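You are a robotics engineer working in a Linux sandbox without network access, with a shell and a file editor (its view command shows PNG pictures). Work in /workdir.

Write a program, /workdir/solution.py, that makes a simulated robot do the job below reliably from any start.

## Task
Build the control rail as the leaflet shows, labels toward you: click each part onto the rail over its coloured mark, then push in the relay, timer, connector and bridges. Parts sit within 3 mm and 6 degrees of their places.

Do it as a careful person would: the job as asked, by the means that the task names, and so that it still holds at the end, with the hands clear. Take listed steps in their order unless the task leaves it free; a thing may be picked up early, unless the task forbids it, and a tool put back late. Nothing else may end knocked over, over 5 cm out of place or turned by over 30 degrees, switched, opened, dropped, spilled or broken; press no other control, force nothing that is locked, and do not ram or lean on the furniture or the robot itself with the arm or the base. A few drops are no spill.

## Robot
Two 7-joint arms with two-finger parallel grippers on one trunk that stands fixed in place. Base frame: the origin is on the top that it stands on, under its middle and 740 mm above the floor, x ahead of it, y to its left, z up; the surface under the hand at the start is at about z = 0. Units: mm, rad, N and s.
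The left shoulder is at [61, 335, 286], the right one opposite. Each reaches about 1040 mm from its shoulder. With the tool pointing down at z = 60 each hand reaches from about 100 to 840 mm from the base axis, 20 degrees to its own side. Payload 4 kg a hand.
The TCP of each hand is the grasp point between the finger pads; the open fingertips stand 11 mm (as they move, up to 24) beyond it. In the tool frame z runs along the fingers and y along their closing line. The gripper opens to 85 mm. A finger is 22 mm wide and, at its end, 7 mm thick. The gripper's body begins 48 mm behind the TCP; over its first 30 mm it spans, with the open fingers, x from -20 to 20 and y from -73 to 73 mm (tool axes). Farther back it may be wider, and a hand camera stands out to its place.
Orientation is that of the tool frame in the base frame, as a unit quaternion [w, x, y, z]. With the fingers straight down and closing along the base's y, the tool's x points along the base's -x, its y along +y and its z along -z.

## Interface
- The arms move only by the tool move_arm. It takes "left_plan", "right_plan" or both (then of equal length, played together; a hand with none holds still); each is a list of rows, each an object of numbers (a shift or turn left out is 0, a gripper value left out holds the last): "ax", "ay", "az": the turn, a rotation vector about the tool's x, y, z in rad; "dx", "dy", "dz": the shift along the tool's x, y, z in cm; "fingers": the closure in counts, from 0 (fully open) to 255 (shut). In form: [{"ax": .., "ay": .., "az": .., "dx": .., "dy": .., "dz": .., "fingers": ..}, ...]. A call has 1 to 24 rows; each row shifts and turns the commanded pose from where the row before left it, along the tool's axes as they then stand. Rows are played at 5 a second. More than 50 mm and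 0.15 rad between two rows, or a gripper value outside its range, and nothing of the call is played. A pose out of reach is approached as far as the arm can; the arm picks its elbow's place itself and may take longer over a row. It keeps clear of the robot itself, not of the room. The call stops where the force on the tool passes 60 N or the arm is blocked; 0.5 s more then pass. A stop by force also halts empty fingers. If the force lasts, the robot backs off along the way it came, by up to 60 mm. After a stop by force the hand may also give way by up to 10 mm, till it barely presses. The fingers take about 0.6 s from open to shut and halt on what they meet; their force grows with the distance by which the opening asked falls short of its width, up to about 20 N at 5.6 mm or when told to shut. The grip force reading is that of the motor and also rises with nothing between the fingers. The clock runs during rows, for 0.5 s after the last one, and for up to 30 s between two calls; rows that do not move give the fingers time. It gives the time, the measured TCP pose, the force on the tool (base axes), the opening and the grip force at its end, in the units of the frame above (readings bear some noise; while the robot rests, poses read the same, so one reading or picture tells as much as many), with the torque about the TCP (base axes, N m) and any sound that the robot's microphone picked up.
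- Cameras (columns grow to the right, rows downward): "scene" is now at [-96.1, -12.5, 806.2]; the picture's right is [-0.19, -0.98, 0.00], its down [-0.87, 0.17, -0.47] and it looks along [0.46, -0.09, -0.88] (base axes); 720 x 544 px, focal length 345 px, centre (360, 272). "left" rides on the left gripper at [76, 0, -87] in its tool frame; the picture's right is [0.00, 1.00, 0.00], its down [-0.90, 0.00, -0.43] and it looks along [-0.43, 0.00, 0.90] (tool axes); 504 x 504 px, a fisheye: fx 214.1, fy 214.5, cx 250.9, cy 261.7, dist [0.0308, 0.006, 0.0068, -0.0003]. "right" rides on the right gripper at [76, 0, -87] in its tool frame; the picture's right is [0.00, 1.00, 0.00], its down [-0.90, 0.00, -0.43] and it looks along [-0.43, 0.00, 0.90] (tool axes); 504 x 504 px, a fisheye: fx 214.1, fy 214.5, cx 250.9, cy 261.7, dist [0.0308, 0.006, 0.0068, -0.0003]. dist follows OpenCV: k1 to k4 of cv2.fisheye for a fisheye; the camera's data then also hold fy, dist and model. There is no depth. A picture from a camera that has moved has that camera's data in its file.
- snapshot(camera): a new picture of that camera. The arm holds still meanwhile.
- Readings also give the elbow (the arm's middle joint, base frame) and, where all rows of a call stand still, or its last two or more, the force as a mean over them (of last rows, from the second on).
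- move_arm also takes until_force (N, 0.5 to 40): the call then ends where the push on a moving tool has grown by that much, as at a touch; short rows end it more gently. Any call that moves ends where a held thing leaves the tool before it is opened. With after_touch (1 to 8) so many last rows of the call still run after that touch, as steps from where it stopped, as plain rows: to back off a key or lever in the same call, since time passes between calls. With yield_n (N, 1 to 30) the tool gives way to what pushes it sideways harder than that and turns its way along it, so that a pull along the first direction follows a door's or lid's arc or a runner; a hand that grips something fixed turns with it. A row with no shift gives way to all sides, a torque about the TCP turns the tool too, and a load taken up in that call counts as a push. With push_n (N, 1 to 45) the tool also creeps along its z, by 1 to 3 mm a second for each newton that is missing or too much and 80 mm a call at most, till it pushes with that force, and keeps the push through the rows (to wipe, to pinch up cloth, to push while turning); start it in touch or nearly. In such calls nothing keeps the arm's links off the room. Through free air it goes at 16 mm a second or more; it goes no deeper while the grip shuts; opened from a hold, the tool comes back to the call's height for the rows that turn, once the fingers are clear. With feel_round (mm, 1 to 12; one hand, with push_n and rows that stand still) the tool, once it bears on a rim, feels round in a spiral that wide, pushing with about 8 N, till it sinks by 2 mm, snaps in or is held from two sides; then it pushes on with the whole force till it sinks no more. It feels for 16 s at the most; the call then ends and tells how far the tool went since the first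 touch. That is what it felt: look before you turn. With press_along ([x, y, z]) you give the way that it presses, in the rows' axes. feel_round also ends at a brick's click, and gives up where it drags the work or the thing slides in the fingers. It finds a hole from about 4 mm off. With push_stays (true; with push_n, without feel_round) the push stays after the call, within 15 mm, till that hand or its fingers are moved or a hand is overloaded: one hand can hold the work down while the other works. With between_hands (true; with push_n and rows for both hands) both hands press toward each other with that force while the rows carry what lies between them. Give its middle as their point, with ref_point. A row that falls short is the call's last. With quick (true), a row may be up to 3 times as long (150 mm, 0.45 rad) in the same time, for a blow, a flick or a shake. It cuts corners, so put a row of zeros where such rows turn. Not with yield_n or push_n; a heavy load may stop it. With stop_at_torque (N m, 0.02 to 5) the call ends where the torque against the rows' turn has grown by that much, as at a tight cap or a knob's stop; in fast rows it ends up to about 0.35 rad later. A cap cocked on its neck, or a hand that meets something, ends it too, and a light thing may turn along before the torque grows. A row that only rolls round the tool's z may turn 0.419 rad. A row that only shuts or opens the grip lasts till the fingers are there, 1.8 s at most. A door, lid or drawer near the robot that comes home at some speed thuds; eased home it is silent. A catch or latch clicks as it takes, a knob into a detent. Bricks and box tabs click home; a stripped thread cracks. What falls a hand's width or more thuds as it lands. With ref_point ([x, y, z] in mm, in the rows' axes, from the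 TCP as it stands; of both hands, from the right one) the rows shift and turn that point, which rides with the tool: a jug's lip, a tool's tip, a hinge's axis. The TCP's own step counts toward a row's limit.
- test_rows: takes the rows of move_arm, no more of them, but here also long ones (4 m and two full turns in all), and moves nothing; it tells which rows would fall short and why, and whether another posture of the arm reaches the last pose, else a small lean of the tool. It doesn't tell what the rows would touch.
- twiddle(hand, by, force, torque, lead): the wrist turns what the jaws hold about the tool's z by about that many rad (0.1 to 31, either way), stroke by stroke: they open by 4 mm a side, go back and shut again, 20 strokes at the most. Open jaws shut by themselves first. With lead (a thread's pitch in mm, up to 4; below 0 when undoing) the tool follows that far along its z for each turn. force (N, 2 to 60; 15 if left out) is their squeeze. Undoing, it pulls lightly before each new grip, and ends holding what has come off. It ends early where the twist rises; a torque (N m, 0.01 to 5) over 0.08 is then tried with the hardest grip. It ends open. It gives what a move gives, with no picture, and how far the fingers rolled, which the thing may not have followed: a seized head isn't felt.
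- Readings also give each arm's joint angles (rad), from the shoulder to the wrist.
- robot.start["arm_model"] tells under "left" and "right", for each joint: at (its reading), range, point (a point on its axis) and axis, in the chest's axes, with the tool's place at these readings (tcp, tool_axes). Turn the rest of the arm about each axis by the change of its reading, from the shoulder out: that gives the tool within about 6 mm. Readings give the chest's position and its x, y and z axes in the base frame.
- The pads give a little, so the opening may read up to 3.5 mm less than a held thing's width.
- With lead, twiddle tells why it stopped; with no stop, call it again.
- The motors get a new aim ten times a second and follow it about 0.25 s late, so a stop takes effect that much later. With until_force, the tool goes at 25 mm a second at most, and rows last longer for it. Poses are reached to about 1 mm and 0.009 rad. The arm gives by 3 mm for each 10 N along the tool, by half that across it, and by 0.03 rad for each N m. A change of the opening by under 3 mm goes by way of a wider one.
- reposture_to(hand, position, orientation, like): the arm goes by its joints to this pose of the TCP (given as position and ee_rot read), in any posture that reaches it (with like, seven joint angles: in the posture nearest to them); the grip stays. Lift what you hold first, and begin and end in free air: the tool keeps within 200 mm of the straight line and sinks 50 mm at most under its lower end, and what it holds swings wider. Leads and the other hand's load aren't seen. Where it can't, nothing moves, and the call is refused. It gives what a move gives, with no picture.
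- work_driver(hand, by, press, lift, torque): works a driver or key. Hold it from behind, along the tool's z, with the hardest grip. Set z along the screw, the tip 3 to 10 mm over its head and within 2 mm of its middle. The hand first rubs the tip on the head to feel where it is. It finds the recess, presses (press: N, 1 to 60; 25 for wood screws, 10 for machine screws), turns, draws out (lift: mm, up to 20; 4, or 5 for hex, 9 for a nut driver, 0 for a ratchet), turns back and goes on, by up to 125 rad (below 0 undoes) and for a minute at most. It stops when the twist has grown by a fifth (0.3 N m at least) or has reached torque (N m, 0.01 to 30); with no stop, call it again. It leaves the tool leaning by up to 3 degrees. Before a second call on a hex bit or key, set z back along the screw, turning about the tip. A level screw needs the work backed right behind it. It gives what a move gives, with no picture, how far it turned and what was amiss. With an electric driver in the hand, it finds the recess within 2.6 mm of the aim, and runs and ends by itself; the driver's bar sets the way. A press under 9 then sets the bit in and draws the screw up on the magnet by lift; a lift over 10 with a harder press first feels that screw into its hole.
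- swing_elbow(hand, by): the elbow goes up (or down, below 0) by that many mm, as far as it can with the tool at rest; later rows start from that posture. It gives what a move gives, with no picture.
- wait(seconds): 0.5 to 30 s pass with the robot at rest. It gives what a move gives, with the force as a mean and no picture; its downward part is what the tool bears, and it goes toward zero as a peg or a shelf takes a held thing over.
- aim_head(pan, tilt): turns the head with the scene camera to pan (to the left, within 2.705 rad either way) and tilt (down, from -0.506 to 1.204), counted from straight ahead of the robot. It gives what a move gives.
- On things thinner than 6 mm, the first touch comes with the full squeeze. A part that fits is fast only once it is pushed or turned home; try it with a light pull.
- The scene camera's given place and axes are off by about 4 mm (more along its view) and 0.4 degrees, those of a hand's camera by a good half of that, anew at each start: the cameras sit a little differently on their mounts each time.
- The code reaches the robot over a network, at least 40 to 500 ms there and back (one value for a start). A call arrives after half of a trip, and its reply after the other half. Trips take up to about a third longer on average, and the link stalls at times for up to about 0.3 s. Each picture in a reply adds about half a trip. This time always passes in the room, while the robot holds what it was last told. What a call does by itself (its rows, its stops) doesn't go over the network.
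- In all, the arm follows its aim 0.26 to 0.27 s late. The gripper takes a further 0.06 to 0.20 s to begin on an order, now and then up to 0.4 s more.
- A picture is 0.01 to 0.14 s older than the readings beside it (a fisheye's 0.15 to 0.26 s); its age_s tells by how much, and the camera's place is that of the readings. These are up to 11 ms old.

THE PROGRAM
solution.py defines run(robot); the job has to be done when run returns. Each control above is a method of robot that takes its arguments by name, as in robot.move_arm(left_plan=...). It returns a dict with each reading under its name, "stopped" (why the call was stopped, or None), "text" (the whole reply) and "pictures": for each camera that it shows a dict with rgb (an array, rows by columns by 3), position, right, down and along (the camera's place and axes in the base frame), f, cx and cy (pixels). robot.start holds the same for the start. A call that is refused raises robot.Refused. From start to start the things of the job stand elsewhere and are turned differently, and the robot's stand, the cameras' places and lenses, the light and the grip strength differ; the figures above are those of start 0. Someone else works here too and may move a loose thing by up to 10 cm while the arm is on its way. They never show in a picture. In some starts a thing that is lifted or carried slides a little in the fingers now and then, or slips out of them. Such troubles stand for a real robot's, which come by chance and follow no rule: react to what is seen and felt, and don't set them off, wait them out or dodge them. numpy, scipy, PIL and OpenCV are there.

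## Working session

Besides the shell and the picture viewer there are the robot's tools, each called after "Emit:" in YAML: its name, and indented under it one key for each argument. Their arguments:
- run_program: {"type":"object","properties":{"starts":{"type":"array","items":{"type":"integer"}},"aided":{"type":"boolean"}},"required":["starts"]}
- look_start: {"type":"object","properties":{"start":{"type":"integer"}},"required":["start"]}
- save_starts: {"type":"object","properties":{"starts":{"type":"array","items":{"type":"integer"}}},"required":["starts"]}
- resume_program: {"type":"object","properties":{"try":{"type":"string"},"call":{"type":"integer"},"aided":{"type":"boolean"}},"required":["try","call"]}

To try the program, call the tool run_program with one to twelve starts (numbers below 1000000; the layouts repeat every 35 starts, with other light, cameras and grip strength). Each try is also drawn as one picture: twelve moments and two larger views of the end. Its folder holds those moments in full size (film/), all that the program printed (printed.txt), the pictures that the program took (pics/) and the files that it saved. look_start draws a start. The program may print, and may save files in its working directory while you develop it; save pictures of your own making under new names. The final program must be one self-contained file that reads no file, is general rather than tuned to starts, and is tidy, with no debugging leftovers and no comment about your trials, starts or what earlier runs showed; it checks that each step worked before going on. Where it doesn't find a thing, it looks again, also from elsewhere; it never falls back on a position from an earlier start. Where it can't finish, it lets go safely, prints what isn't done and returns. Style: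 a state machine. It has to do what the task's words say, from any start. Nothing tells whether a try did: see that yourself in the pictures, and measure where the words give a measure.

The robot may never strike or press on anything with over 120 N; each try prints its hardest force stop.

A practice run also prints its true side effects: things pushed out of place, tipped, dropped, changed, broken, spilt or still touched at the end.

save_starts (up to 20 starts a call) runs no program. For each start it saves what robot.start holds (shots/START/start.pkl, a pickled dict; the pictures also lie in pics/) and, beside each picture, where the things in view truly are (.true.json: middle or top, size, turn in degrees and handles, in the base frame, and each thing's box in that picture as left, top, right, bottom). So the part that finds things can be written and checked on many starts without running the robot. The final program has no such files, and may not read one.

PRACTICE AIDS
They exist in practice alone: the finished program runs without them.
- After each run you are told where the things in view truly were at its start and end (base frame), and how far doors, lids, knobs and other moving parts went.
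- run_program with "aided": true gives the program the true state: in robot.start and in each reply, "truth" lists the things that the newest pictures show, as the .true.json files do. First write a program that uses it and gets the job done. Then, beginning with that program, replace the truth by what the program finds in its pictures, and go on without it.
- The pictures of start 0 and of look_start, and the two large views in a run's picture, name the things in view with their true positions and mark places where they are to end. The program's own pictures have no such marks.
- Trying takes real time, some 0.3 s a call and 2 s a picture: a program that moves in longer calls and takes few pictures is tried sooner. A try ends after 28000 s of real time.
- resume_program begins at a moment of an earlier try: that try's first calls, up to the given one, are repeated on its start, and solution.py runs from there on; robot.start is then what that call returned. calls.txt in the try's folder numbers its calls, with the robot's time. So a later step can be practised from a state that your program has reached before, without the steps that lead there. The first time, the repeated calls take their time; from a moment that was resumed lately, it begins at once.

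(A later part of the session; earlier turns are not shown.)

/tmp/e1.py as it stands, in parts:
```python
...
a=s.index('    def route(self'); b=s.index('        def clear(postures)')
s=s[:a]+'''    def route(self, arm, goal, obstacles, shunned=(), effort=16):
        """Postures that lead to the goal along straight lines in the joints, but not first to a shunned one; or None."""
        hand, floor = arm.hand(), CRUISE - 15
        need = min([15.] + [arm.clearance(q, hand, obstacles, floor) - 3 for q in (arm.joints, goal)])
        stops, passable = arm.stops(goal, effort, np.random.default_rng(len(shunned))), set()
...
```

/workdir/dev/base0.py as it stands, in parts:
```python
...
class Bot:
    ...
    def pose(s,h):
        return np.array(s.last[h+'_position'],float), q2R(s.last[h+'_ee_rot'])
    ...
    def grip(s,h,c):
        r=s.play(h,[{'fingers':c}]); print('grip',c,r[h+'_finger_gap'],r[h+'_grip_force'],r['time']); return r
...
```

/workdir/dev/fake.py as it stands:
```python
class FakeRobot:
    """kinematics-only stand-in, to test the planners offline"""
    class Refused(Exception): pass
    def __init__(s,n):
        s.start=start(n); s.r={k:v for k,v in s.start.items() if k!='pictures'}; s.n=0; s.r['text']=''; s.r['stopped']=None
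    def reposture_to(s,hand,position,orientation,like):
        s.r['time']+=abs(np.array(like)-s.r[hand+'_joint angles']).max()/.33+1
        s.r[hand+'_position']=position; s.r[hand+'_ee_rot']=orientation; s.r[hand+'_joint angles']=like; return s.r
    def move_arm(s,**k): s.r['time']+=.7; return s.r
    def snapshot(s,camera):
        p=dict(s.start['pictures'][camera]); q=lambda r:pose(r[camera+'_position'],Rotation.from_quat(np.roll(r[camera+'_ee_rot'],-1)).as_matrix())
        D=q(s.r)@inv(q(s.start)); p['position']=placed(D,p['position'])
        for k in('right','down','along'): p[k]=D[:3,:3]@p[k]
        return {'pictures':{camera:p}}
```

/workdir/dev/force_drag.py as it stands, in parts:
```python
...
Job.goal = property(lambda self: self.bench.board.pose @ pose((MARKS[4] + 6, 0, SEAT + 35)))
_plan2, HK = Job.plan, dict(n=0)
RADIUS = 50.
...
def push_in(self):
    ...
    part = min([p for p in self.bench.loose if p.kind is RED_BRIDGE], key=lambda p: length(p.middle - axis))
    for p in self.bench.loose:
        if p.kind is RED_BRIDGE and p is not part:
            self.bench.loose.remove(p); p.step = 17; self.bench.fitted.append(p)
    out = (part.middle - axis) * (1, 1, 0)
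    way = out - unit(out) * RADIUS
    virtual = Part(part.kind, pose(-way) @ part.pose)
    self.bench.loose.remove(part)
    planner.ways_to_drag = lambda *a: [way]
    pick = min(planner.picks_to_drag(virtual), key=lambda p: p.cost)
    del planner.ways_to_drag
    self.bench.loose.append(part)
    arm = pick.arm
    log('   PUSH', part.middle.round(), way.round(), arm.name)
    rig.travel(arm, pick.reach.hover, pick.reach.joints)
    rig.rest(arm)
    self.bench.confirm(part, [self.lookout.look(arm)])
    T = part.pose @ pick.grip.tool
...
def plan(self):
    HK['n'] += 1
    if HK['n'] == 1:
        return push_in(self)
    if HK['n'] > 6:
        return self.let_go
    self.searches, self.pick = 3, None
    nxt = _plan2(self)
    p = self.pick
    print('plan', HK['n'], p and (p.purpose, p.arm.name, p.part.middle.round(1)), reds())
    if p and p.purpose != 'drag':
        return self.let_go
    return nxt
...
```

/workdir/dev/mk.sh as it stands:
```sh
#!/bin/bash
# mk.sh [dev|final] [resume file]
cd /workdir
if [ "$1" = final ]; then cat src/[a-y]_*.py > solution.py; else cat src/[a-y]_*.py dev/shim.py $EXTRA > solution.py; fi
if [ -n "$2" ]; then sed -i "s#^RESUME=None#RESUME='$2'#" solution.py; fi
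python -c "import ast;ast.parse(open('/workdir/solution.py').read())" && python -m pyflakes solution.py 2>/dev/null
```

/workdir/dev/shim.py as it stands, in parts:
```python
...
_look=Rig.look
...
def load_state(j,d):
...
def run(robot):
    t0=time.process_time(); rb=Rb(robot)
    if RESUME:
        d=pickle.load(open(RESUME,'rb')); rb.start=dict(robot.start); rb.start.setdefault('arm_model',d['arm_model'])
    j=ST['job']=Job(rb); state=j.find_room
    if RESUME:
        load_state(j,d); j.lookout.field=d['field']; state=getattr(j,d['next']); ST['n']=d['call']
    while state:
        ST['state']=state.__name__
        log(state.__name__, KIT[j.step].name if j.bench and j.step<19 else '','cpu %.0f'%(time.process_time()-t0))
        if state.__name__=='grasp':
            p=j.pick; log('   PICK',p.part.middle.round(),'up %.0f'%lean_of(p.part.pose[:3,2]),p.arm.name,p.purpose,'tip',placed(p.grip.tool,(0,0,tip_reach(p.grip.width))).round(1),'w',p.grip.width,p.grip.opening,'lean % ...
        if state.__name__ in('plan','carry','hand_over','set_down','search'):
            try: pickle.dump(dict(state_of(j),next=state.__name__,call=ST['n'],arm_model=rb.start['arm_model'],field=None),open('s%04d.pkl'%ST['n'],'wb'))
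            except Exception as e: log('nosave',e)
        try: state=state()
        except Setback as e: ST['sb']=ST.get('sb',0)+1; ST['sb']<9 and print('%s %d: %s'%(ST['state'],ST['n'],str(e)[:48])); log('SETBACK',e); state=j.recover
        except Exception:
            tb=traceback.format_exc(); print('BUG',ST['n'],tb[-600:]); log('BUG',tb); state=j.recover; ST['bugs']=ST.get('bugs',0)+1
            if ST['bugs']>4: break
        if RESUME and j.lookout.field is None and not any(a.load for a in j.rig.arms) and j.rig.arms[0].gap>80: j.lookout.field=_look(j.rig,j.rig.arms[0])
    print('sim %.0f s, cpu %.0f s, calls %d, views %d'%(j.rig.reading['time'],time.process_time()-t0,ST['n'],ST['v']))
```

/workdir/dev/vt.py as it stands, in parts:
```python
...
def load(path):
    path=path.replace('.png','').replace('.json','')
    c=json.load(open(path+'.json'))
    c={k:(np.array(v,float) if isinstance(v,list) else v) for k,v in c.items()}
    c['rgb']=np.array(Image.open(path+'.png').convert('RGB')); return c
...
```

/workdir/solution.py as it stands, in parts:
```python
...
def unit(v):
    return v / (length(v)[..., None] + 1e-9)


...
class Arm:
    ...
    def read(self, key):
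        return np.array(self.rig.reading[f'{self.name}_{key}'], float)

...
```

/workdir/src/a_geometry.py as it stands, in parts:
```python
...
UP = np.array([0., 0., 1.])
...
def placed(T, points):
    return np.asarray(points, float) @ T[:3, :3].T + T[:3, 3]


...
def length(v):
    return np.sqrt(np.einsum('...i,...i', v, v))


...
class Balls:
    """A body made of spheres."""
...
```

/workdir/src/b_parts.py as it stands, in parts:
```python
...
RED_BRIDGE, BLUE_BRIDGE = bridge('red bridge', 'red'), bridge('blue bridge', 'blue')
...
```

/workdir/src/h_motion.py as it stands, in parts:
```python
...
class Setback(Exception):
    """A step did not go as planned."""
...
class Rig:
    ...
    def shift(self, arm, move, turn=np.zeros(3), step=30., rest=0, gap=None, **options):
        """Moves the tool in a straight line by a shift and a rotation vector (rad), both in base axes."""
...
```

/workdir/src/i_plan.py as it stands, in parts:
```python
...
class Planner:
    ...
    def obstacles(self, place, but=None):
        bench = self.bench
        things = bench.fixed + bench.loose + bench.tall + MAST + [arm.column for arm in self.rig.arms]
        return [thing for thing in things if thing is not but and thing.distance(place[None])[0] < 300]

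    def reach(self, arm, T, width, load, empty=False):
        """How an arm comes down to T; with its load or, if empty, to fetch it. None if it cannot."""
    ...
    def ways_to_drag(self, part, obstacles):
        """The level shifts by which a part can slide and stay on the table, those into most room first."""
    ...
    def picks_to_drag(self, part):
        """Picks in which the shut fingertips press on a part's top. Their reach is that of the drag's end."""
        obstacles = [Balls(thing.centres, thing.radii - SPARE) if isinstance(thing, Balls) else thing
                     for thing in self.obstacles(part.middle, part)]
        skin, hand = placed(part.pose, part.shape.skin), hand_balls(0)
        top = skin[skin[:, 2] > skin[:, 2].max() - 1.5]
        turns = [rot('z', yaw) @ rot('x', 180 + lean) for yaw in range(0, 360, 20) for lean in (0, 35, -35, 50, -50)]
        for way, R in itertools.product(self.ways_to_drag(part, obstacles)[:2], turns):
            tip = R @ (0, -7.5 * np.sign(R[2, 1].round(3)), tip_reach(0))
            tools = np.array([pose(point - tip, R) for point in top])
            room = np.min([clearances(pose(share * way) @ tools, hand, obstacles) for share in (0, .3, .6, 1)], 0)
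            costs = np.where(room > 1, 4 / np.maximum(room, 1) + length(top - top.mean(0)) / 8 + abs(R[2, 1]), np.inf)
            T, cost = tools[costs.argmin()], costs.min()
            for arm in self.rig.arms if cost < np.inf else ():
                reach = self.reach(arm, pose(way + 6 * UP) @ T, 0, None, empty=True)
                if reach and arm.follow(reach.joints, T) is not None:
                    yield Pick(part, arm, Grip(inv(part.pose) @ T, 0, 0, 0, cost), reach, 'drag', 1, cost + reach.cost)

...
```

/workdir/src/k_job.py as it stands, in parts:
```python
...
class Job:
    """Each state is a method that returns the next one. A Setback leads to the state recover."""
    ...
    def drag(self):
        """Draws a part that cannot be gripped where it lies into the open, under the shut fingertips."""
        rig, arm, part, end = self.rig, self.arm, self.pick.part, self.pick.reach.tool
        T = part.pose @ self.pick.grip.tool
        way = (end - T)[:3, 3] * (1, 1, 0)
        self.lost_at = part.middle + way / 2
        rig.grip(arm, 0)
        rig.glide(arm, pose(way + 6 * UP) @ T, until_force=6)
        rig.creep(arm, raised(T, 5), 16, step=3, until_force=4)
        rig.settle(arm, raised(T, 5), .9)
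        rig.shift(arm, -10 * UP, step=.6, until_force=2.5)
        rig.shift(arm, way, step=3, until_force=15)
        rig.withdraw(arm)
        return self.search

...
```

```bash
cd /workdir && ls runs/046_start3532/s*.pkl; python - <<'EOF'
p='dev/force_drag.py'
s=open(p).read()
s=s.replace("""    planner.ways_to_drag = lambda *a: [way]
""","""    planner.ways_to_drag = lambda *a: [unit(way) * 50]
""")
s=s.replace("""    nxt = _plan2(self)
""","""    if HK['n'] == 2:
        self.planner.pick = lambda *a: None
    nxt = _plan2(self)
    self.planner.__dict__.pop('pick', None)
""")
open(p,'w').write(s)
EOF
EXTRA=dev/force_drag.py dev/mk.sh dev /workdir/runs/046_start3532/s0113.pkl; grep -n "^RESUME" solution.py; tail -3 runs/046_start3532/calls.txt
```

```text
runs/046_start3532/s0069.pkl
runs/046_start3532/s0082.pkl
runs/046_start3532/s0113.pkl
2427:RESUME='/workdir/runs/046_start3532/s0113.pkl'
111 238.4 s reposture_to
112 239.3 s move_arm
113 239.4 s snapshot
```

Emit:
resume_program:
  try: "046_start3532"
  call: 113
  aided: true

```text
start 3532: the program ran to its end; ended at 274 s after 17 calls; force stops 0; side effects: none; picture: runs/047_start3532/film.png
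truly, at the start (base frame, mm): red bridge middle [142.0, 259.0, 5.0], turned -50.0 degrees; red bridge middle [415.0, 77.0, 5.0], turned 66.0 degrees; blue bridge middle [400.0, 138.0, 5.0], turned 94.0 degrees; power supply middle [471.0, -336.0, 28.0], turned 62.0 degrees; circuit breaker middle [319.0, -376.0, 36.0], turned -95.0 degrees; black relay socket middle [164.0, -123.0, 14.0], turned 61.0 degrees; teal timer socket middle [486.0, -442.0, 14.0], turned 58.0 degrees; grey rail terminal middle [215.0, 403.0, 23.0], turned 147.0 degrees; grey rail terminal middle [103.0, 88.0, 23.0], turned 38.0 degrees; grey rail terminal middle [559.0, 294.0, 23.0], turned 159.0 degrees; grey rail terminal middle [430.0, -4.0, 23.0], turned 18.0 degrees; blue rail terminal middle [387.0, 424.0, 23.0], turned -105.0 degrees; blue rail terminal middle [460.0, 235.0, 23.0], turned -176.0 degrees; green rail terminal middle [145.0, 198.0, 23.0], turned 108.0 degrees; green rail terminal middle [178.0, 79.0, 23.0], turned 50.0 degrees; end stop middle [143.0, 308.0, 19.0], turned -118.0 degrees
truly, at the end (base frame, mm): red bridge middle [98.0, 295.0, 5.0], turned -51.0 degrees; red bridge middle [415.0, 77.0, 5.0], turned 66.0 degrees; blue bridge middle [400.0, 138.0, 5.0], turned 94.0 degrees; power supply middle [471.0, -336.0, 28.0], turned 62.0 degrees; circuit breaker middle [319.0, -376.0, 36.0], turned -95.0 degrees; black relay socket middle [164.0, -123.0, 14.0], turned 61.0 degrees; teal timer socket middle [486.0, -442.0, 14.0], turned 58.0 degrees; grey rail terminal middle [215.0, 403.0, 23.0], turned 147.0 degrees; grey rail terminal middle [103.0, 88.0, 23.0], turned 38.0 degrees; grey rail terminal middle [559.0, 294.0, 23.0], turned 159.0 degrees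; grey rail terminal middle [430.0, -4.0, 23.0], turned 18.0 degrees; blue rail terminal middle [387.0, 424.0, 23.0], turned -105.0 degrees; blue rail terminal middle [460.0, 235.0, 23.0], turned -176.0 degrees; green rail terminal middle [145.0, 198.0, 23.0], turned 108.0 degrees; green rail terminal middle [178.0, 79.0, 23.0], turned 50.0 degrees; end stop middle [143.0, 308.0, 19.0], turned -118.0 degrees
has no attribute 'tool'

BUG 130 =state()
               ~~~~~^^
  File "solution.py", line 2037, in search
    views, self.lost_at = self.lookout.scan(self.lost_at, 170, 170., 3), None
                          ~~~~~~~~~~~~~~~~~^^^^^^^^^^^^^^^^^^^^^^^^^^^^
  File "solution.py", line 1892, in scan
    views, plan = [], self.viewpoints(cells, height, wanted, shift) if len(cells) else []
                      ~~~~~~~~~~~~~~~^^^^^^^^^^^^^^^^^^^^^^^^^^^^^^
  File "solution.py", line 1860, in viewpoints
    camera = inv(field.tool) @ field.given
                 ^^^^^^^^^^
AttributeError: 'NoneType' object has no attribute 'tool'

BUG 130 =state()
               ~~~~~^^
  File "solution.py", line 2037, in search
    views, self.lost_at = self.lookout.scan(self.lost_at, 170, 170., 3), None
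                          ~~~~~~~~~~~~~~~~~^^^^^^^^^^^^^^^^^^^^^^^^^^^^
  File "solution.py", line 1892, in scan
    views, plan = [], self.viewpoints(cells, height, wanted, shift) if len(cells) else []
                      ~~~~~~~~~~~~~~~^^^^^^^^^^^^^^^^^^^^^^^^^^^^^^
  File "solution.py", line 1860, in viewpoints
    camera = inv(field.tool) @ field.given
                 ^^^^^^^^^^
AttributeError: 'NoneType' object has no attribute 'tool'

BUG 130 =state()
               ~~~~~^^
  File "solution.py", line 2037, in search
    views, self.lost_at = self.lookout.scan(self.lost_at, 170, 170., 3), None
                          ~~~~~~~~~~~~~~~~~^^^^^^^^^^^^^^^^^^^^^^^^^^^^
  File "solution.py", line 1892, in scan
    views, plan = [], self.viewpoints(cells, height, wanted, shift) if len(cells) else []
                      ~~~~~~~~~~~~~~~^^^^^^^^^^^^^^^^^^^^^^^^^^^^^^
  File "solution.py", line 1860, in viewpoints
    camera = inv(field.tool) @ field.given
                 ^^^^^^^^^^
AttributeError: 'NoneType' object has no attribute 'tool'

BUG 130 =state()
               ~~~~~^^
  File "solution.py", line 2037, in search
    views, self.lost_at = self.lookout.scan(self.lost_at, 170, 170., 3), None
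                          ~~~~~~~~~~~~~~~~~^^^^^^^^^^^^^^^^^^^^^^^^^^^^
  File "solution.py", line 1892, in scan
    views, plan = [], self.viewpoints(cells, height, wanted, shift) if len(cells) else []
                      ~~~~~~~~~~~~~~~^^^^^^^^^^^^^^^^^^^^^^^^^^^^^^
  File "solution.py", line 1860, in viewpoints
    camera = inv(field.tool) @ field.given
                 ^^^^^^^^^^
AttributeError: 'NoneType' object has no attribute 'tool'

sim 274 s, cpu 1 s, calls 130, views 3
```

```bash
cd /workdir && cp final_v3.py solution.py; d=$(ls -d runs/*_start3532 | tail -1); echo $d; cat $d/log.txt | grep -vE "view|1x\[0.0 0.0 0.0\]  |repo" | cut -c1-250 | head -70
```

```text
runs/047_start3532
plan red bridge cpu 0
   PUSH [110. 287.   4.] [ 12. -11.   0.] left
   119 252s move l 1x[0.0 0.0 0.0] f255  [265.9 186.3 144.2] F [-0.6 -0.6  0.4] g 0.0 26.3 
   120 261s move l 7x[-5.6 20.4 194.4] {'until_force': 6} [127.7 273.3  35.3] F [0.5 0.6 0.2] g 0.0 26.1 
   121 262s move l 1x[-0.0 -0.9 -0.4]  [128.4 272.9  34.9] F [ 0.8  0.7 -0.2] g 0.0 26.2 
   122 265s move l 17x[0.0 -7.7 6.4] {'until_force': 2.5} [128.9 272.6  27.9] F [-0.5 -0.4  0.7] g 0.0 26.2 stopped in row 13 (left hand): the force on the tool changed by as much as was asked; the commanded pose now lies on the row's line, as far al
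   123 267s move l 6x[-3.0 10.1 12.0] {'until_force': 15} [117.6 281.8  27.8] F [ 1.2 -0.4  3.8] g 0.0 25.8 
   125 268s move l 3x[-0.0 6.1 -5.1]  [117.5 281.8  31.4] F [ 0.1  0.4 -0.1] g 0.0 25.8 
   126 270s move l 4x[0.0 -0.0 -22.0]  [132.7 272.4  45.7] F [0.  0.2 0.8] g 0.0 26.0 
   127 272s move l 7x[-0.1 -0.0 -116.0]  [208.9 227.8 121.4] F [ 0.9 -0.6 -0.9] g 0.0 26.2 
search red bridge cpu 1
BUG Traceback (most recent call last):
  File "solution.py", line 2443, in run
    try: state=state()
               ~~~~~^^
  File "solution.py", line 2037, in search
                          ~~~~~~~~~~~~~~~~~^^^^^^^^^^^^^^^^^^^^^^^^^^^^
  File "solution.py", line 1892, in scan
                      ~~~~~~~~~~~~~~~^^^^^^^^^^^^^^^^^^^^^^^^^^^^^^
    camera = inv(field.tool) @ field.given
                 ^^^^^^^^^^
AttributeError: 'NoneType' object has no attribute 'tool'

recover red bridge cpu 1
   129 273s move l 1x[0.0 0.0 0.0] f219  [208.7 227.9 121.2] F [ 0.  -0.3  0. ] g 12.1 0.0 
   130 274s move l 1x[0.0 -0.0 -6.2]  [212.5 224.8 124.4] F [ 0.3  0.1 -0.8] g 12.1 0.1 
search red bridge cpu 1
BUG Traceback (most recent call last):
  File "solution.py", line 2443, in run
    try: state=state()
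               ~~~~~^^
  File "solution.py", line 2037, in search
                          ~~~~~~~~~~~~~~~~~^^^^^^^^^^^^^^^^^^^^^^^^^^^^
  File "solution.py", line 1892, in scan
                      ~~~~~~~~~~~~~~~^^^^^^^^^^^^^^^^^^^^^^^^^^^^^^
    camera = inv(field.tool) @ field.given
                 ^^^^^^^^^^
AttributeError: 'NoneType' object has no attribute 'tool'

recover red bridge cpu 1
search red bridge cpu 1
BUG Traceback (most recent call last):
  File "solution.py", line 2443, in run
    try: state=state()
               ~~~~~^^
  File "solution.py", line 2037, in search
                          ~~~~~~~~~~~~~~~~~^^^^^^^^^^^^^^^^^^^^^^^^^^^^
  File "solution.py", line 1892, in scan
                      ~~~~~~~~~~~~~~~^^^^^^^^^^^^^^^^^^^^^^^^^^^^^^
    camera = inv(field.tool) @ field.given
                 ^^^^^^^^^^
AttributeError: 'NoneType' object has no attribute 'tool'

recover red bridge cpu 1
search red bridge cpu 1
BUG Traceback (most recent call last):
  File "solution.py", line 2443, in run
    try: state=state()
               ~~~~~^^
  File "solution.py", line 2037, in search
                          ~~~~~~~~~~~~~~~~~^^^^^^^^^^^^^^^^^^^^^^^^^^^^
  File "solution.py", line 1892, in scan
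                      ~~~~~~~~~~~~~~~^^^^^^^^^^^^^^^^^^^^^^^^^^^^^^
    camera = inv(field.tool) @ field.given
                 ^^^^^^^^^^
AttributeError: 'NoneType' object has no attribute 'tool'

recover red bridge cpu 1
search red bridge cpu 1
BUG Traceback (most recent call last):
```

```bash
cd /workdir && ls runs/047_start3532/s*.pkl; tail -2 runs/047_start3532/calls.txt; python - <<'EOF'
p='dev/shim.py'
s=open(p).read()
s=s.replace("""ST['n']=d['call']
""","""ST['n']=d['call']
        j.lookout.field=next((_look(j.rig,a) for a in j.rig.arms if a.gap>80),None)
""",1)
open(p,'w').write(s)
s=open('dev/force_drag.py').read()
s=s.replace("dict(n=0)","dict(n=1)").replace("""    if HK['n'] == 2:
        self.planner.pick = lambda *a: None
""","")
open('dev/force_drag2.py','w').write(s)
EOF
EXTRA=dev/force_drag2.py dev/mk.sh dev /workdir/runs/047_start3532/s0130.pkl; grep -n "^RESUME" solution.py
```

```text
runs/047_start3532/s0113.pkl
runs/047_start3532/s0128.pkl
runs/047_start3532/s0130.pkl
129 273.3 s move_arm
130 274.2 s move_arm
2427:RESUME='/workdir/runs/047_start3532/s0130.pkl'
```

Emit:
resume_program:
  try: "047_start3532"
  call: 130
  aided: true

```text
start 3532: the program ran to its end; ended at 336 s after 31 calls; force stops 0; side effects: none; picture: runs/048_start3532/film.png
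truly, at the start (base frame, mm): red bridge middle [142.0, 259.0, 5.0], turned -50.0 degrees; red bridge middle [415.0, 77.0, 5.0], turned 66.0 degrees; blue bridge middle [400.0, 138.0, 5.0], turned 94.0 degrees; power supply middle [471.0, -336.0, 28.0], turned 62.0 degrees; circuit breaker middle [319.0, -376.0, 36.0], turned -95.0 degrees; black relay socket middle [164.0, -123.0, 14.0], turned 61.0 degrees; teal timer socket middle [486.0, -442.0, 14.0], turned 58.0 degrees; grey rail terminal middle [215.0, 403.0, 23.0], turned 147.0 degrees; grey rail terminal middle [103.0, 88.0, 23.0], turned 38.0 degrees; grey rail terminal middle [559.0, 294.0, 23.0], turned 159.0 degrees; grey rail terminal middle [430.0, -4.0, 23.0], turned 18.0 degrees; blue rail terminal middle [387.0, 424.0, 23.0], turned -105.0 degrees; blue rail terminal middle [460.0, 235.0, 23.0], turned -176.0 degrees; green rail terminal middle [145.0, 198.0, 23.0], turned 108.0 degrees; green rail terminal middle [178.0, 79.0, 23.0], turned 50.0 degrees; end stop middle [143.0, 308.0, 19.0], turned -118.0 degrees
truly, at the end (base frame, mm): red bridge middle [98.0, 295.0, 5.0], turned -51.0 degrees; red bridge middle [415.0, 77.0, 5.0], turned 66.0 degrees; blue bridge middle [400.0, 138.0, 5.0], turned 94.0 degrees; power supply middle [471.0, -336.0, 28.0], turned 62.0 degrees; circuit breaker middle [319.0, -376.0, 36.0], turned -95.0 degrees; black relay socket middle [164.0, -123.0, 14.0], turned 61.0 degrees; teal timer socket middle [486.0, -442.0, 14.0], turned 58.0 degrees; grey rail terminal middle [215.0, 403.0, 23.0], turned 147.0 degrees; grey rail terminal middle [103.0, 88.0, 23.0], turned 38.0 degrees; grey rail terminal middle [559.0, 294.0, 23.0], turned 159.0 degrees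; grey rail terminal middle [430.0, -4.0, 23.0], turned 18.0 degrees; blue rail terminal middle [387.0, 424.0, 23.0], turned -105.0 degrees; blue rail terminal middle [460.0, 235.0, 23.0], turned -176.0 degrees; green rail terminal middle [145.0, 198.0, 23.0], turned 108.0 degrees; green rail terminal middle [178.0, 79.0, 23.0], turned 50.0 degrees; end stop middle [143.0, 308.0, 19.0], turned -118.0 degrees
plan 2 ('set_down', 'right', array([143.2, 308.1,  18.8])) [([98.0, 295.0, 5.0], -51.0, 90), ([415.0, 77.0, 5.0], 66.0, 90)]
Not done: not fitted: power supply, breaker, black socket, teal socket, grey terminal, grey terminal, grey terminal, grey terminal, blue terminal, blue terminal, green terminal, green terminal, end stop, relay, timer, connector, red bridge, blue bridge; the red bridge is off its mark.
sim 336 s, cpu 4 s, calls 161, views 7
```

```bash
cd /workdir && cp final_v3.py solution.py; d=$(ls -d runs/*_start3532 | tail -1); echo $d; cat $d/log.txt | grep -vE "view|1x\[0.0 0.0 0.0\]  |repo" | cut -c1-270 | head -60
```

```text
runs/048_start3532
search red bridge cpu 0
   142 292s move l 1x[0.0 0.0 0.0] f0  [212.  487.1 302.2] F [0.6 0.6 0.6] g 85.1 0.0 
plan red bridge cpu 2
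let_go red bridge cpu 4
```

```bash
cd /workdir && ls runs/048_start3532/s*.pkl; tail -1 runs/048_start3532/calls.txt; sed 's/dict(n=0)/dict(n=1)/' dev/force_drag.py > dev/force_drag2.py; EXTRA=dev/force_drag2.py dev/mk.sh dev $(ls /workdir/runs/048_start3532/s*.pkl | tail -1); grep -n "^RESUME" solution.py
```

```text
runs/048_start3532/s0131.pkl
runs/048_start3532/s0161.pkl
161 336.0 s snapshot
2427:RESUME='/workdir/runs/048_start3532/s0161.pkl'
```

Emit:
resume_program:
  try: "048_start3532"
  call: 161
  aided: true

```text
start 3532: the program ran to its end; ended at 649 s after 148 calls; force stops 0; side effects: none; picture: runs/049_start3532/film.png
truly, at the start (base frame, mm): red bridge middle [142.0, 259.0, 5.0], turned -50.0 degrees; red bridge middle [415.0, 77.0, 5.0], turned 66.0 degrees; blue bridge middle [400.0, 138.0, 5.0], turned 94.0 degrees; power supply middle [471.0, -336.0, 28.0], turned 62.0 degrees; circuit breaker middle [319.0, -376.0, 36.0], turned -95.0 degrees; black relay socket middle [164.0, -123.0, 14.0], turned 61.0 degrees; teal timer socket middle [486.0, -442.0, 14.0], turned 58.0 degrees; grey rail terminal middle [215.0, 403.0, 23.0], turned 147.0 degrees; grey rail terminal middle [103.0, 88.0, 23.0], turned 38.0 degrees; grey rail terminal middle [559.0, 294.0, 23.0], turned 159.0 degrees; grey rail terminal middle [430.0, -4.0, 23.0], turned 18.0 degrees; blue rail terminal middle [387.0, 424.0, 23.0], turned -105.0 degrees; blue rail terminal middle [460.0, 235.0, 23.0], turned -176.0 degrees; green rail terminal middle [145.0, 198.0, 23.0], turned 108.0 degrees; green rail terminal middle [178.0, 79.0, 23.0], turned 50.0 degrees; end stop middle [143.0, 308.0, 19.0], turned -118.0 degrees
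truly, at the end (base frame, mm): red bridge middle [98.0, 295.0, 5.0], turned -51.0 degrees; red bridge middle [415.0, 77.0, 5.0], turned 66.0 degrees; blue bridge middle [400.0, 138.0, 5.0], turned 94.0 degrees; power supply middle [471.0, -336.0, 28.0], turned 62.0 degrees; circuit breaker middle [319.0, -376.0, 36.0], turned -95.0 degrees; black relay socket middle [164.0, -123.0, 14.0], turned 61.0 degrees; teal timer socket middle [486.0, -442.0, 14.0], turned 58.0 degrees; grey rail terminal middle [215.0, 403.0, 23.0], turned 147.0 degrees; grey rail terminal middle [103.0, 88.0, 23.0], turned 38.0 degrees; grey rail terminal middle [430.0, -4.0, 23.0], turned 18.0 degrees; blue rail terminal middle [387.0, 424.0, 23.0], turned -105.0 degrees; blue rail terminal middle [460.0, 235.0, 23.0], turned -176.0 degrees; green rail terminal middle [145.0, 198.0, 23.0], turned 108.0 degrees; green rail terminal middle [178.0, 79.0, 23.0], turned 50.0 degrees; end stop middle [143.0, 308.0, 19.0], turned -118.0 degrees; orange relay middle [427.0, -107.0, 18.0], turned 149.0 degrees
plan 162: there is no way to pick up the red bridge
plan 190: there is no way to pick up the red bridge
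plan 216: there is no way to pick up the red bridge
plan 244: there is no way to pick up the red bridge
plan 270: there is no way to pick up the red bridge
Not done: not fitted: power supply, breaker, black socket, teal socket, grey terminal, grey terminal, grey terminal, grey terminal, blue terminal, blue terminal, green terminal, green terminal, end stop, relay, timer, connector, red bridge, blue bridge; the red bridge is off its mark.
sim 649 s, cpu 16 s, calls 299, views 33
```

```bash
cd /workdir && cp final_v3.py solution.py; d=$(ls -d runs/*_start3532 | tail -1); echo $d; cat $d/log.txt | grep -vE "view|1x\[0.0 0.0 0.0\]  |repo" | cut -c1-290 | head -60
```

```text
runs/049_start3532
plan red bridge cpu 0
SETBACK there is no way to pick up the red bridge
recover red bridge cpu 1
search red bridge cpu 1
plan red bridge cpu 3
SETBACK there is no way to pick up the red bridge
recover red bridge cpu 5
search red bridge cpu 5
plan red bridge cpu 7
SETBACK there is no way to pick up the red bridge
recover red bridge cpu 8
search red bridge cpu 8
plan red bridge cpu 9
SETBACK there is no way to pick up the red bridge
recover red bridge cpu 11
search red bridge cpu 11
plan red bridge cpu 12
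SETBACK there is no way to pick up the red bridge
recover red bridge cpu 14
search red bridge cpu 14
plan red bridge cpu 16
let_go red bridge cpu 16
```

```bash
cd /workdir/dev && cat > off3.py <<'EOF'
from off_drag import *
d=pickle.load(open('/workdir/runs/048_start3532/s0161.pkl','rb'))
j=Job(FakeRobot(0)); load_state(j,d)
p=[q for q in j.bench.loose if q.kind is RED_BRIDGE]; print([(q.middle,q.support) for q in p]); p=p[0]; print(p.pose)
obs=[Balls(t.centres,t.radii-SPARE) if isinstance(t,Balls) else t for t in j.planner.obstacles(p.middle,p)]
skin=placed(p.pose,p.shape.skin); top=skin[skin[:,2]>skin[:,2].max()-1.5]
r=length((top-(60,330,0))[:,:2]); print(len(top),np.sort(r)[-6:])
W=j.planner.ways_to_drag(p,obs); print(np.array(W).round())
for w in W:
    j.planner.ways_to_drag=lambda *a:[w]
    ds=list(j.planner.picks_to_drag(p)); print(w.round(),len(ds),min([q.cost for q in ds],default=None))
EOF
python off3.py
```

```text
[(array([ 98.59, 295.12,   4.2 ]), 0.5767588804745091)]
[[  0.65   0.    -0.76 109.25]
 [ -0.76   0.    -0.65 304.35]
 [  0.     1.     0.     4.2 ]
 [  0.     0.     0.     1.  ]]
24 [57.38 57.66 60.93 61.02 61.08 61.35]
[[ 25. -43.   0.]
 [  9. -49.   0.]
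 [ -9. -49.   0.]
 [ 38. -32.   0.]
 [-25. -43.   0.]
 [ 47. -17.   0.]
 [-38. -32.   0.]
 [ 38.  32.   0.]
 [ 50.   0.   0.]
 [ 47.  17.   0.]]
[ 25. -43.   0.] 0 None
[  9. -49.   0.] 0 None
[ -9. -49.   0.] 0 None
[ 38. -32.   0.] 4 3.3722020845571317
[-25. -43.   0.] 0 None
[ 47. -17.   0.] 6 3.3714750438150025
[-38. -32.   0.] 0 None
[38. 32.  0.] 0 None
[50.  0.  0.] 4 4.315665227854851
[47. 17.  0.] 0 None
```

```bash
cd /workdir && python - <<'EOF'
p='src/i_plan.py'
s=open(p).read()
for a,b in [("for way, R in itertools.product(self.ways_to_drag(part, obstacles)[:2], turns):","for (rank, way), R in itertools.product(enumerate(self.ways_to_drag(part, obstacles)), turns):"),
 ("T, cost = tools[costs.argmin()], costs.min()\n","T, cost = tools[costs.argmin()], costs.min() + .3 * rank\n")]:
    assert s.count(a)==1; s=s.replace(a,b)
open(p,'w').write(s)
s=open('dev/force_drag2.py').read().replace("HK['n'] > 6","HK['n'] > 3")
open('dev/force_drag2.py','w').write(s)
EOF
cd dev; sed -i '/^for w in W/,$d' off3.py; cat >> off3.py <<'EOF'
t=time.time(); ds=list(j.planner.picks_to_drag(p)); b=min(ds,key=lambda q:q.cost); print(len(ds),b.cost,b.arm.name,(b.reach.tool-p.pose@b.grip.tool)[:3,3],time.time()-t)
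EOF
python off3.py | tail -1; cd ..; EXTRA=dev/force_drag2.py dev/mk.sh dev /workdir/runs/048_start3532/s0161.pkl
```

```text
14 4.272202084557131 left [ 38.3  -32.14   6.  ] 9.58960485458374
```

Emit:
resume_program:
  try: "048_start3532"
  call: 161
  aided: true

```text
start 3532: the program ran to its end; ended at 435 s after 42 calls; force stops 0; side effects: none; picture: runs/050_start3532/film.png
truly, at the start (base frame, mm): red bridge middle [142.0, 259.0, 5.0], turned -50.0 degrees; red bridge middle [415.0, 77.0, 5.0], turned 66.0 degrees; blue bridge middle [400.0, 138.0, 5.0], turned 94.0 degrees; power supply middle [471.0, -336.0, 28.0], turned 62.0 degrees; circuit breaker middle [319.0, -376.0, 36.0], turned -95.0 degrees; black relay socket middle [164.0, -123.0, 14.0], turned 61.0 degrees; teal timer socket middle [486.0, -442.0, 14.0], turned 58.0 degrees; grey rail terminal middle [215.0, 403.0, 23.0], turned 147.0 degrees; grey rail terminal middle [103.0, 88.0, 23.0], turned 38.0 degrees; grey rail terminal middle [559.0, 294.0, 23.0], turned 159.0 degrees; grey rail terminal middle [430.0, -4.0, 23.0], turned 18.0 degrees; blue rail terminal middle [387.0, 424.0, 23.0], turned -105.0 degrees; blue rail terminal middle [460.0, 235.0, 23.0], turned -176.0 degrees; green rail terminal middle [145.0, 198.0, 23.0], turned 108.0 degrees; green rail terminal middle [178.0, 79.0, 23.0], turned 50.0 degrees; end stop middle [143.0, 308.0, 19.0], turned -118.0 degrees
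truly, at the end (base frame, mm): red bridge middle [98.0, 295.0, 5.0], turned -51.0 degrees; red bridge middle [415.0, 77.0, 5.0], turned 66.0 degrees; blue bridge middle [400.0, 138.0, 5.0], turned 94.0 degrees; power supply middle [471.0, -336.0, 28.0], turned 62.0 degrees; circuit breaker middle [319.0, -376.0, 36.0], turned -95.0 degrees; black relay socket middle [164.0, -123.0, 14.0], turned 61.0 degrees; teal timer socket middle [486.0, -442.0, 14.0], turned 58.0 degrees; grey rail terminal middle [215.0, 403.0, 23.0], turned 147.0 degrees; grey rail terminal middle [103.0, 88.0, 23.0], turned 38.0 degrees; grey rail terminal middle [559.0, 294.0, 23.0], turned 159.0 degrees; grey rail terminal middle [430.0, -4.0, 23.0], turned 18.0 degrees; blue rail terminal middle [387.0, 424.0, 23.0], turned -105.0 degrees; blue rail terminal middle [460.0, 235.0, 23.0], turned -176.0 degrees; green rail terminal middle [145.0, 198.0, 23.0], turned 108.0 degrees; green rail terminal middle [178.0, 79.0, 23.0], turned 50.0 degrees; end stop middle [143.0, 308.0, 19.0], turned -118.0 degrees
plan 2 ('drag', 'left', array([ 98.6, 295.1,   4.2])) [([98.0, 295.0, 5.0], -51.0, 90), ([415.0, 77.0, 5.0], 66.0, 90)]
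plan 3 ('set_down', 'right', array([143.1, 308.3,  18.8])) [([98.0, 295.0, 5.0], -51.0, 90), ([415.0, 77.0, 5.0], 66.0, 90)]
Not done: not fitted: power supply, breaker, black socket, teal socket, grey terminal, grey terminal, grey terminal, grey terminal, blue terminal, blue terminal, green terminal, green terminal, end stop, relay, timer, connector, red bridge, blue bridge; the red bridge is off its mark.
sim 434 s, cpu 11 s, calls 203, views 7
```

```bash
cd /workdir && cp final_v3.py solution.py; d=$(ls -d runs/*_start3532 | tail -1); echo $d; cat $d/log.txt | grep -vE "view|1x\[0.0 0.0 0.0\]  |repo" | cut -c1-290 | head -60
```

```text
runs/050_start3532
plan red bridge cpu 0
approach red bridge cpu 7
drag red bridge cpu 7
   167 354s move l 1x[0.0 0.0 0.0] f255  [267.5 185.1 144. ] F [ 0.8 -0.6 -0.2] g 0.2 26.5 
   168 361s move l 6x[3.7 -0.2 168.4] {'until_force': 6} [154.7 251.2  35.8] F [ 1.1 -0.2  0.7] g 0.2 26.4 
   169 363s move l 5x[3.1 -7.5 9.3] {'until_force': 4} [145.4 258.1  36.6] F [-0.3  1.7 -0.7] g 0.2 27.1 
   170 365s move l 5x[4.2 -7.0 10.4] {'until_force': 4} [135.6 266.3  34.3] F [0.4 0.5 0.5] g 0.2 27.4 
   171 366s move l 5x[4.3 -8.2 8.7] {'until_force': 4} [127.5 275.4  34.8] F [-0.1 -0.4  0.2] g 0.2 26.5 
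   172 368s move l 5x[2.8 -8.1 9.7] {'until_force': 4} [118.1 281.   35.4] F [ 0.1  0.  -0.2] g 0.2 27.1 
   173 369s move l 1x[1.3 -0.5 1.3]  [118.2 281.   35.4] F [-0.9 -0.5  0.2] g 0.2 26.7 
   174 370s move l 1x[1.0 -0.4 1.0]  [118.2 281.   35.4] F [1.4 0.1 0.4] g 0.2 27.4 
   175 370s move l 1x[0.8 -0.3 0.8]  [118.2 281.   35.4] F [ 0.8  1.  -0.5] g 0.2 26.6 
   176 374s move l 17x[-0.0 7.6 6.5] {'until_force': 2.5} [118.1 280.7  28. ] F [ 0.2 -0.4  0.8] g 0.2 26.7 stopped in row 16 (left hand): the force on the tool changed by as much as was asked; the commanded pose now lies on the row's line, as far along as the tool go
   177 379s move l 18x[-13.4 31.9 -37.6] {'until_force': 15} [157.4 248.7  28.3] F [-0.5 -0.2  0.1] g 0.2 26.8 
   178 380s move l 4x[0.1 -0.0 -22.0]  [172.4 238.3  41.5] F [-0.2 -0.9  0. ] g 0.2 26.6 
   179 382s move l 8x[0.2 -0.0 -121.9]  [257.1 200.3 123.2] F [0.4 0.1 0.4] g 0.2 26.3 
search red bridge cpu 7
   184 391s move l 1x[0.0 0.0 0.0] f0  [420.  329.8 290.6] F [0.1 0.2 0.7] g 85.1 0.0 
plan red bridge cpu 8
let_go red bridge cpu 11
```

```bash
cd /workdir && python - <<'EOF'
p='src/k_job.py'
s=open(p).read()
a="""        rig.shift(arm, -10 * UP, step=.6, until_force=2.5)
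"""
assert s.count(a)==1
s=s.replace(a,"""        if not rig.shift(arm, -12 * UP, step=.6, until_force=2.5)['stopped']:
            raise Setback(f'the fingertips did not meet the {part.kind.name}')
        rig.shift(arm, -2 * UP)
""")
open(p,'w').write(s)
EOF
EXTRA=dev/force_drag2.py dev/mk.sh dev /workdir/runs/048_start3532/s0161.pkl
```

```text
(no output)
```

Emit:
resume_program:
  try: "048_start3532"
  call: 161
  aided: true

```text
start 3532: the program ran to its end; ended at 436 s after 43 calls; force stops 0; side effects: none; picture: runs/051_start3532/film.png
truly, at the start (base frame, mm): red bridge middle [142.0, 259.0, 5.0], turned -50.0 degrees; red bridge middle [415.0, 77.0, 5.0], turned 66.0 degrees; blue bridge middle [400.0, 138.0, 5.0], turned 94.0 degrees; power supply middle [471.0, -336.0, 28.0], turned 62.0 degrees; circuit breaker middle [319.0, -376.0, 36.0], turned -95.0 degrees; black relay socket middle [164.0, -123.0, 14.0], turned 61.0 degrees; teal timer socket middle [486.0, -442.0, 14.0], turned 58.0 degrees; grey rail terminal middle [215.0, 403.0, 23.0], turned 147.0 degrees; grey rail terminal middle [103.0, 88.0, 23.0], turned 38.0 degrees; grey rail terminal middle [559.0, 294.0, 23.0], turned 159.0 degrees; grey rail terminal middle [430.0, -4.0, 23.0], turned 18.0 degrees; blue rail terminal middle [387.0, 424.0, 23.0], turned -105.0 degrees; blue rail terminal middle [460.0, 235.0, 23.0], turned -176.0 degrees; green rail terminal middle [145.0, 198.0, 23.0], turned 108.0 degrees; green rail terminal middle [178.0, 79.0, 23.0], turned 50.0 degrees; end stop middle [143.0, 308.0, 19.0], turned -118.0 degrees
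truly, at the end (base frame, mm): red bridge middle [101.0, 293.0, 5.0], turned -50.0 degrees; red bridge middle [415.0, 77.0, 5.0], turned 66.0 degrees; blue bridge middle [400.0, 138.0, 5.0], turned 94.0 degrees; power supply middle [471.0, -336.0, 28.0], turned 62.0 degrees; circuit breaker middle [319.0, -376.0, 36.0], turned -95.0 degrees; black relay socket middle [164.0, -123.0, 14.0], turned 61.0 degrees; teal timer socket middle [486.0, -442.0, 14.0], turned 58.0 degrees; grey rail terminal middle [215.0, 403.0, 23.0], turned 147.0 degrees; grey rail terminal middle [103.0, 88.0, 23.0], turned 38.0 degrees; grey rail terminal middle [559.0, 294.0, 23.0], turned 159.0 degrees; grey rail terminal middle [430.0, -4.0, 23.0], turned 18.0 degrees; blue rail terminal middle [387.0, 424.0, 23.0], turned -105.0 degrees; blue rail terminal middle [460.0, 235.0, 23.0], turned -176.0 degrees; green rail terminal middle [145.0, 198.0, 23.0], turned 108.0 degrees; green rail terminal middle [178.0, 79.0, 23.0], turned 50.0 degrees; end stop middle [143.0, 308.0, 19.0], turned -118.0 degrees
plan 2 ('drag', 'left', array([ 98.6, 295.1,   4.2])) [([98.0, 295.0, 5.0], -51.0, 90), ([415.0, 77.0, 5.0], 66.0, 90)]
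plan 3 ('set_down', 'right', array([143.1, 308.2,  18.8])) [([101.0, 293.0, 5.0], -50.0, 90), ([415.0, 77.0, 5.0], 66.0, 90)]
Not done: not fitted: power supply, breaker, black socket, teal socket, grey terminal, grey terminal, grey terminal, grey terminal, blue terminal, blue terminal, green terminal, green terminal, end stop, relay, timer, connector, red bridge, blue bridge; the red bridge is off its mark.
sim 435 s, cpu 10 s, calls 204, views 7
```

```bash
cd /workdir && cp final_v3.py solution.py; d=$(ls -d runs/*_start3532 | tail -1); echo $d; cat $d/log.txt | grep -vE "view|1x\[0.0 0.0 0.0\]  |repo" | cut -c1-170 | sed -n 8,30p
```

```text
runs/051_start3532
   171 367s move l 5x[4.1 -8.3 8.4] {'until_force': 4} [127.4 275.7  34.5] F [-0.1 -0.4  0.2] g 0.2 28.7 
   172 368s move l 5x[3.1 -8.1 9.1] {'until_force': 4} [118.7 281.4  35.3] F [ 0.1  0.  -0.2] g 0.2 29.3 
   173 369s move l 1x[1.2 -0.6 1.3]  [118.8 281.3  35.3] F [-0.9 -0.5  0.2] g 0.2 28.9 
   174 370s move l 1x[0.9 -0.5 1.0]  [118.7 281.4  35.3] F [-0.1  0.2 -0.1] g 0.2 28.9 
   175 371s move l 1x[0.7 -0.4 0.8]  [118.8 281.3  35.3] F [0.7 0.6 0.6] g 0.2 29.5 
   176 374s move l 20x[0.0 9.2 7.7] {'until_force': 2.5} [118.8 280.4  27.9] F [0.  0.2 0. ] g 0.2 29.0 stopped in row 15 (left hand): the force on the tool changed by as
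   177 375s move l 1x[0.0 1.5 1.3]  [119.1 281.2  27.9] F [-0.1  0.2  5. ] g 0.2 28.7 
   178 379s move l 17x[-14.8 31.0 -37.6] {'until_force': 15} [155.9 246.6  26.3] F [ 0.  -0.3  0. ] g 0.2 28.9 
   179 381s move l 4x[-0.1 -0.0 -22.0]  [172.6 239.3  40.6] F [ 0.3  0.1 -0.8] g 0.2 29.2 
   180 383s move l 8x[-0.3 -0.0 -124.8]  [257.1 197.8 122.1] F [-0.1 -0.2  0. ] g 0.2 28.9 
search red bridge cpu 7
   185 392s move l 1x[0.0 0.0 0.0] f0  [420.  330.1 290.4] F [0.4 0.8 0.1] g 85.1 0.0 
plan red bridge cpu 9
let_go red bridge cpu 10
```

```bash
cd /workdir && cmp solution.py final_v3.py && echo same && wc -l solution.py && ls runs | tail -12 && ls src dev
```

```text
same
2311 solution.py
044_start3530
044_start3531
044_start3532
044_start3533
044_start3534
045_start3532
046_start3532
047_start3532
048_start3532
049_start3532
050_start3532
051_start3532
dev:
L
base0.py
base1.py
cal0.py
cal1.py
cams0.pkl
dims.py
dims2.py
dv.py
endsheet.py
ex1.py
ex2.py
ex3.py
ex4.py
ex5.py
ex6.py
ex7.py
ex8.py
ex9.py
exlib.py
exp_bridge.py
exp_zone.py
fake.py
force_drag.py
force_drag2.py
force_low.py
kin0.py
lint.py
mk.sh
off2.py
off3.py
off_drag.py
plugs.py
probe_plugs.py
probe_state.py
replay.py
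room0.py
shim.py
sv1.py
vt.py

src:
a_geometry.py
b_parts.py
c_gripper.py
d_view.py
e_search.py
f_room.py
g_bench.py
h_motion.py
i_plan.py
j_look.py
k_job.py
```

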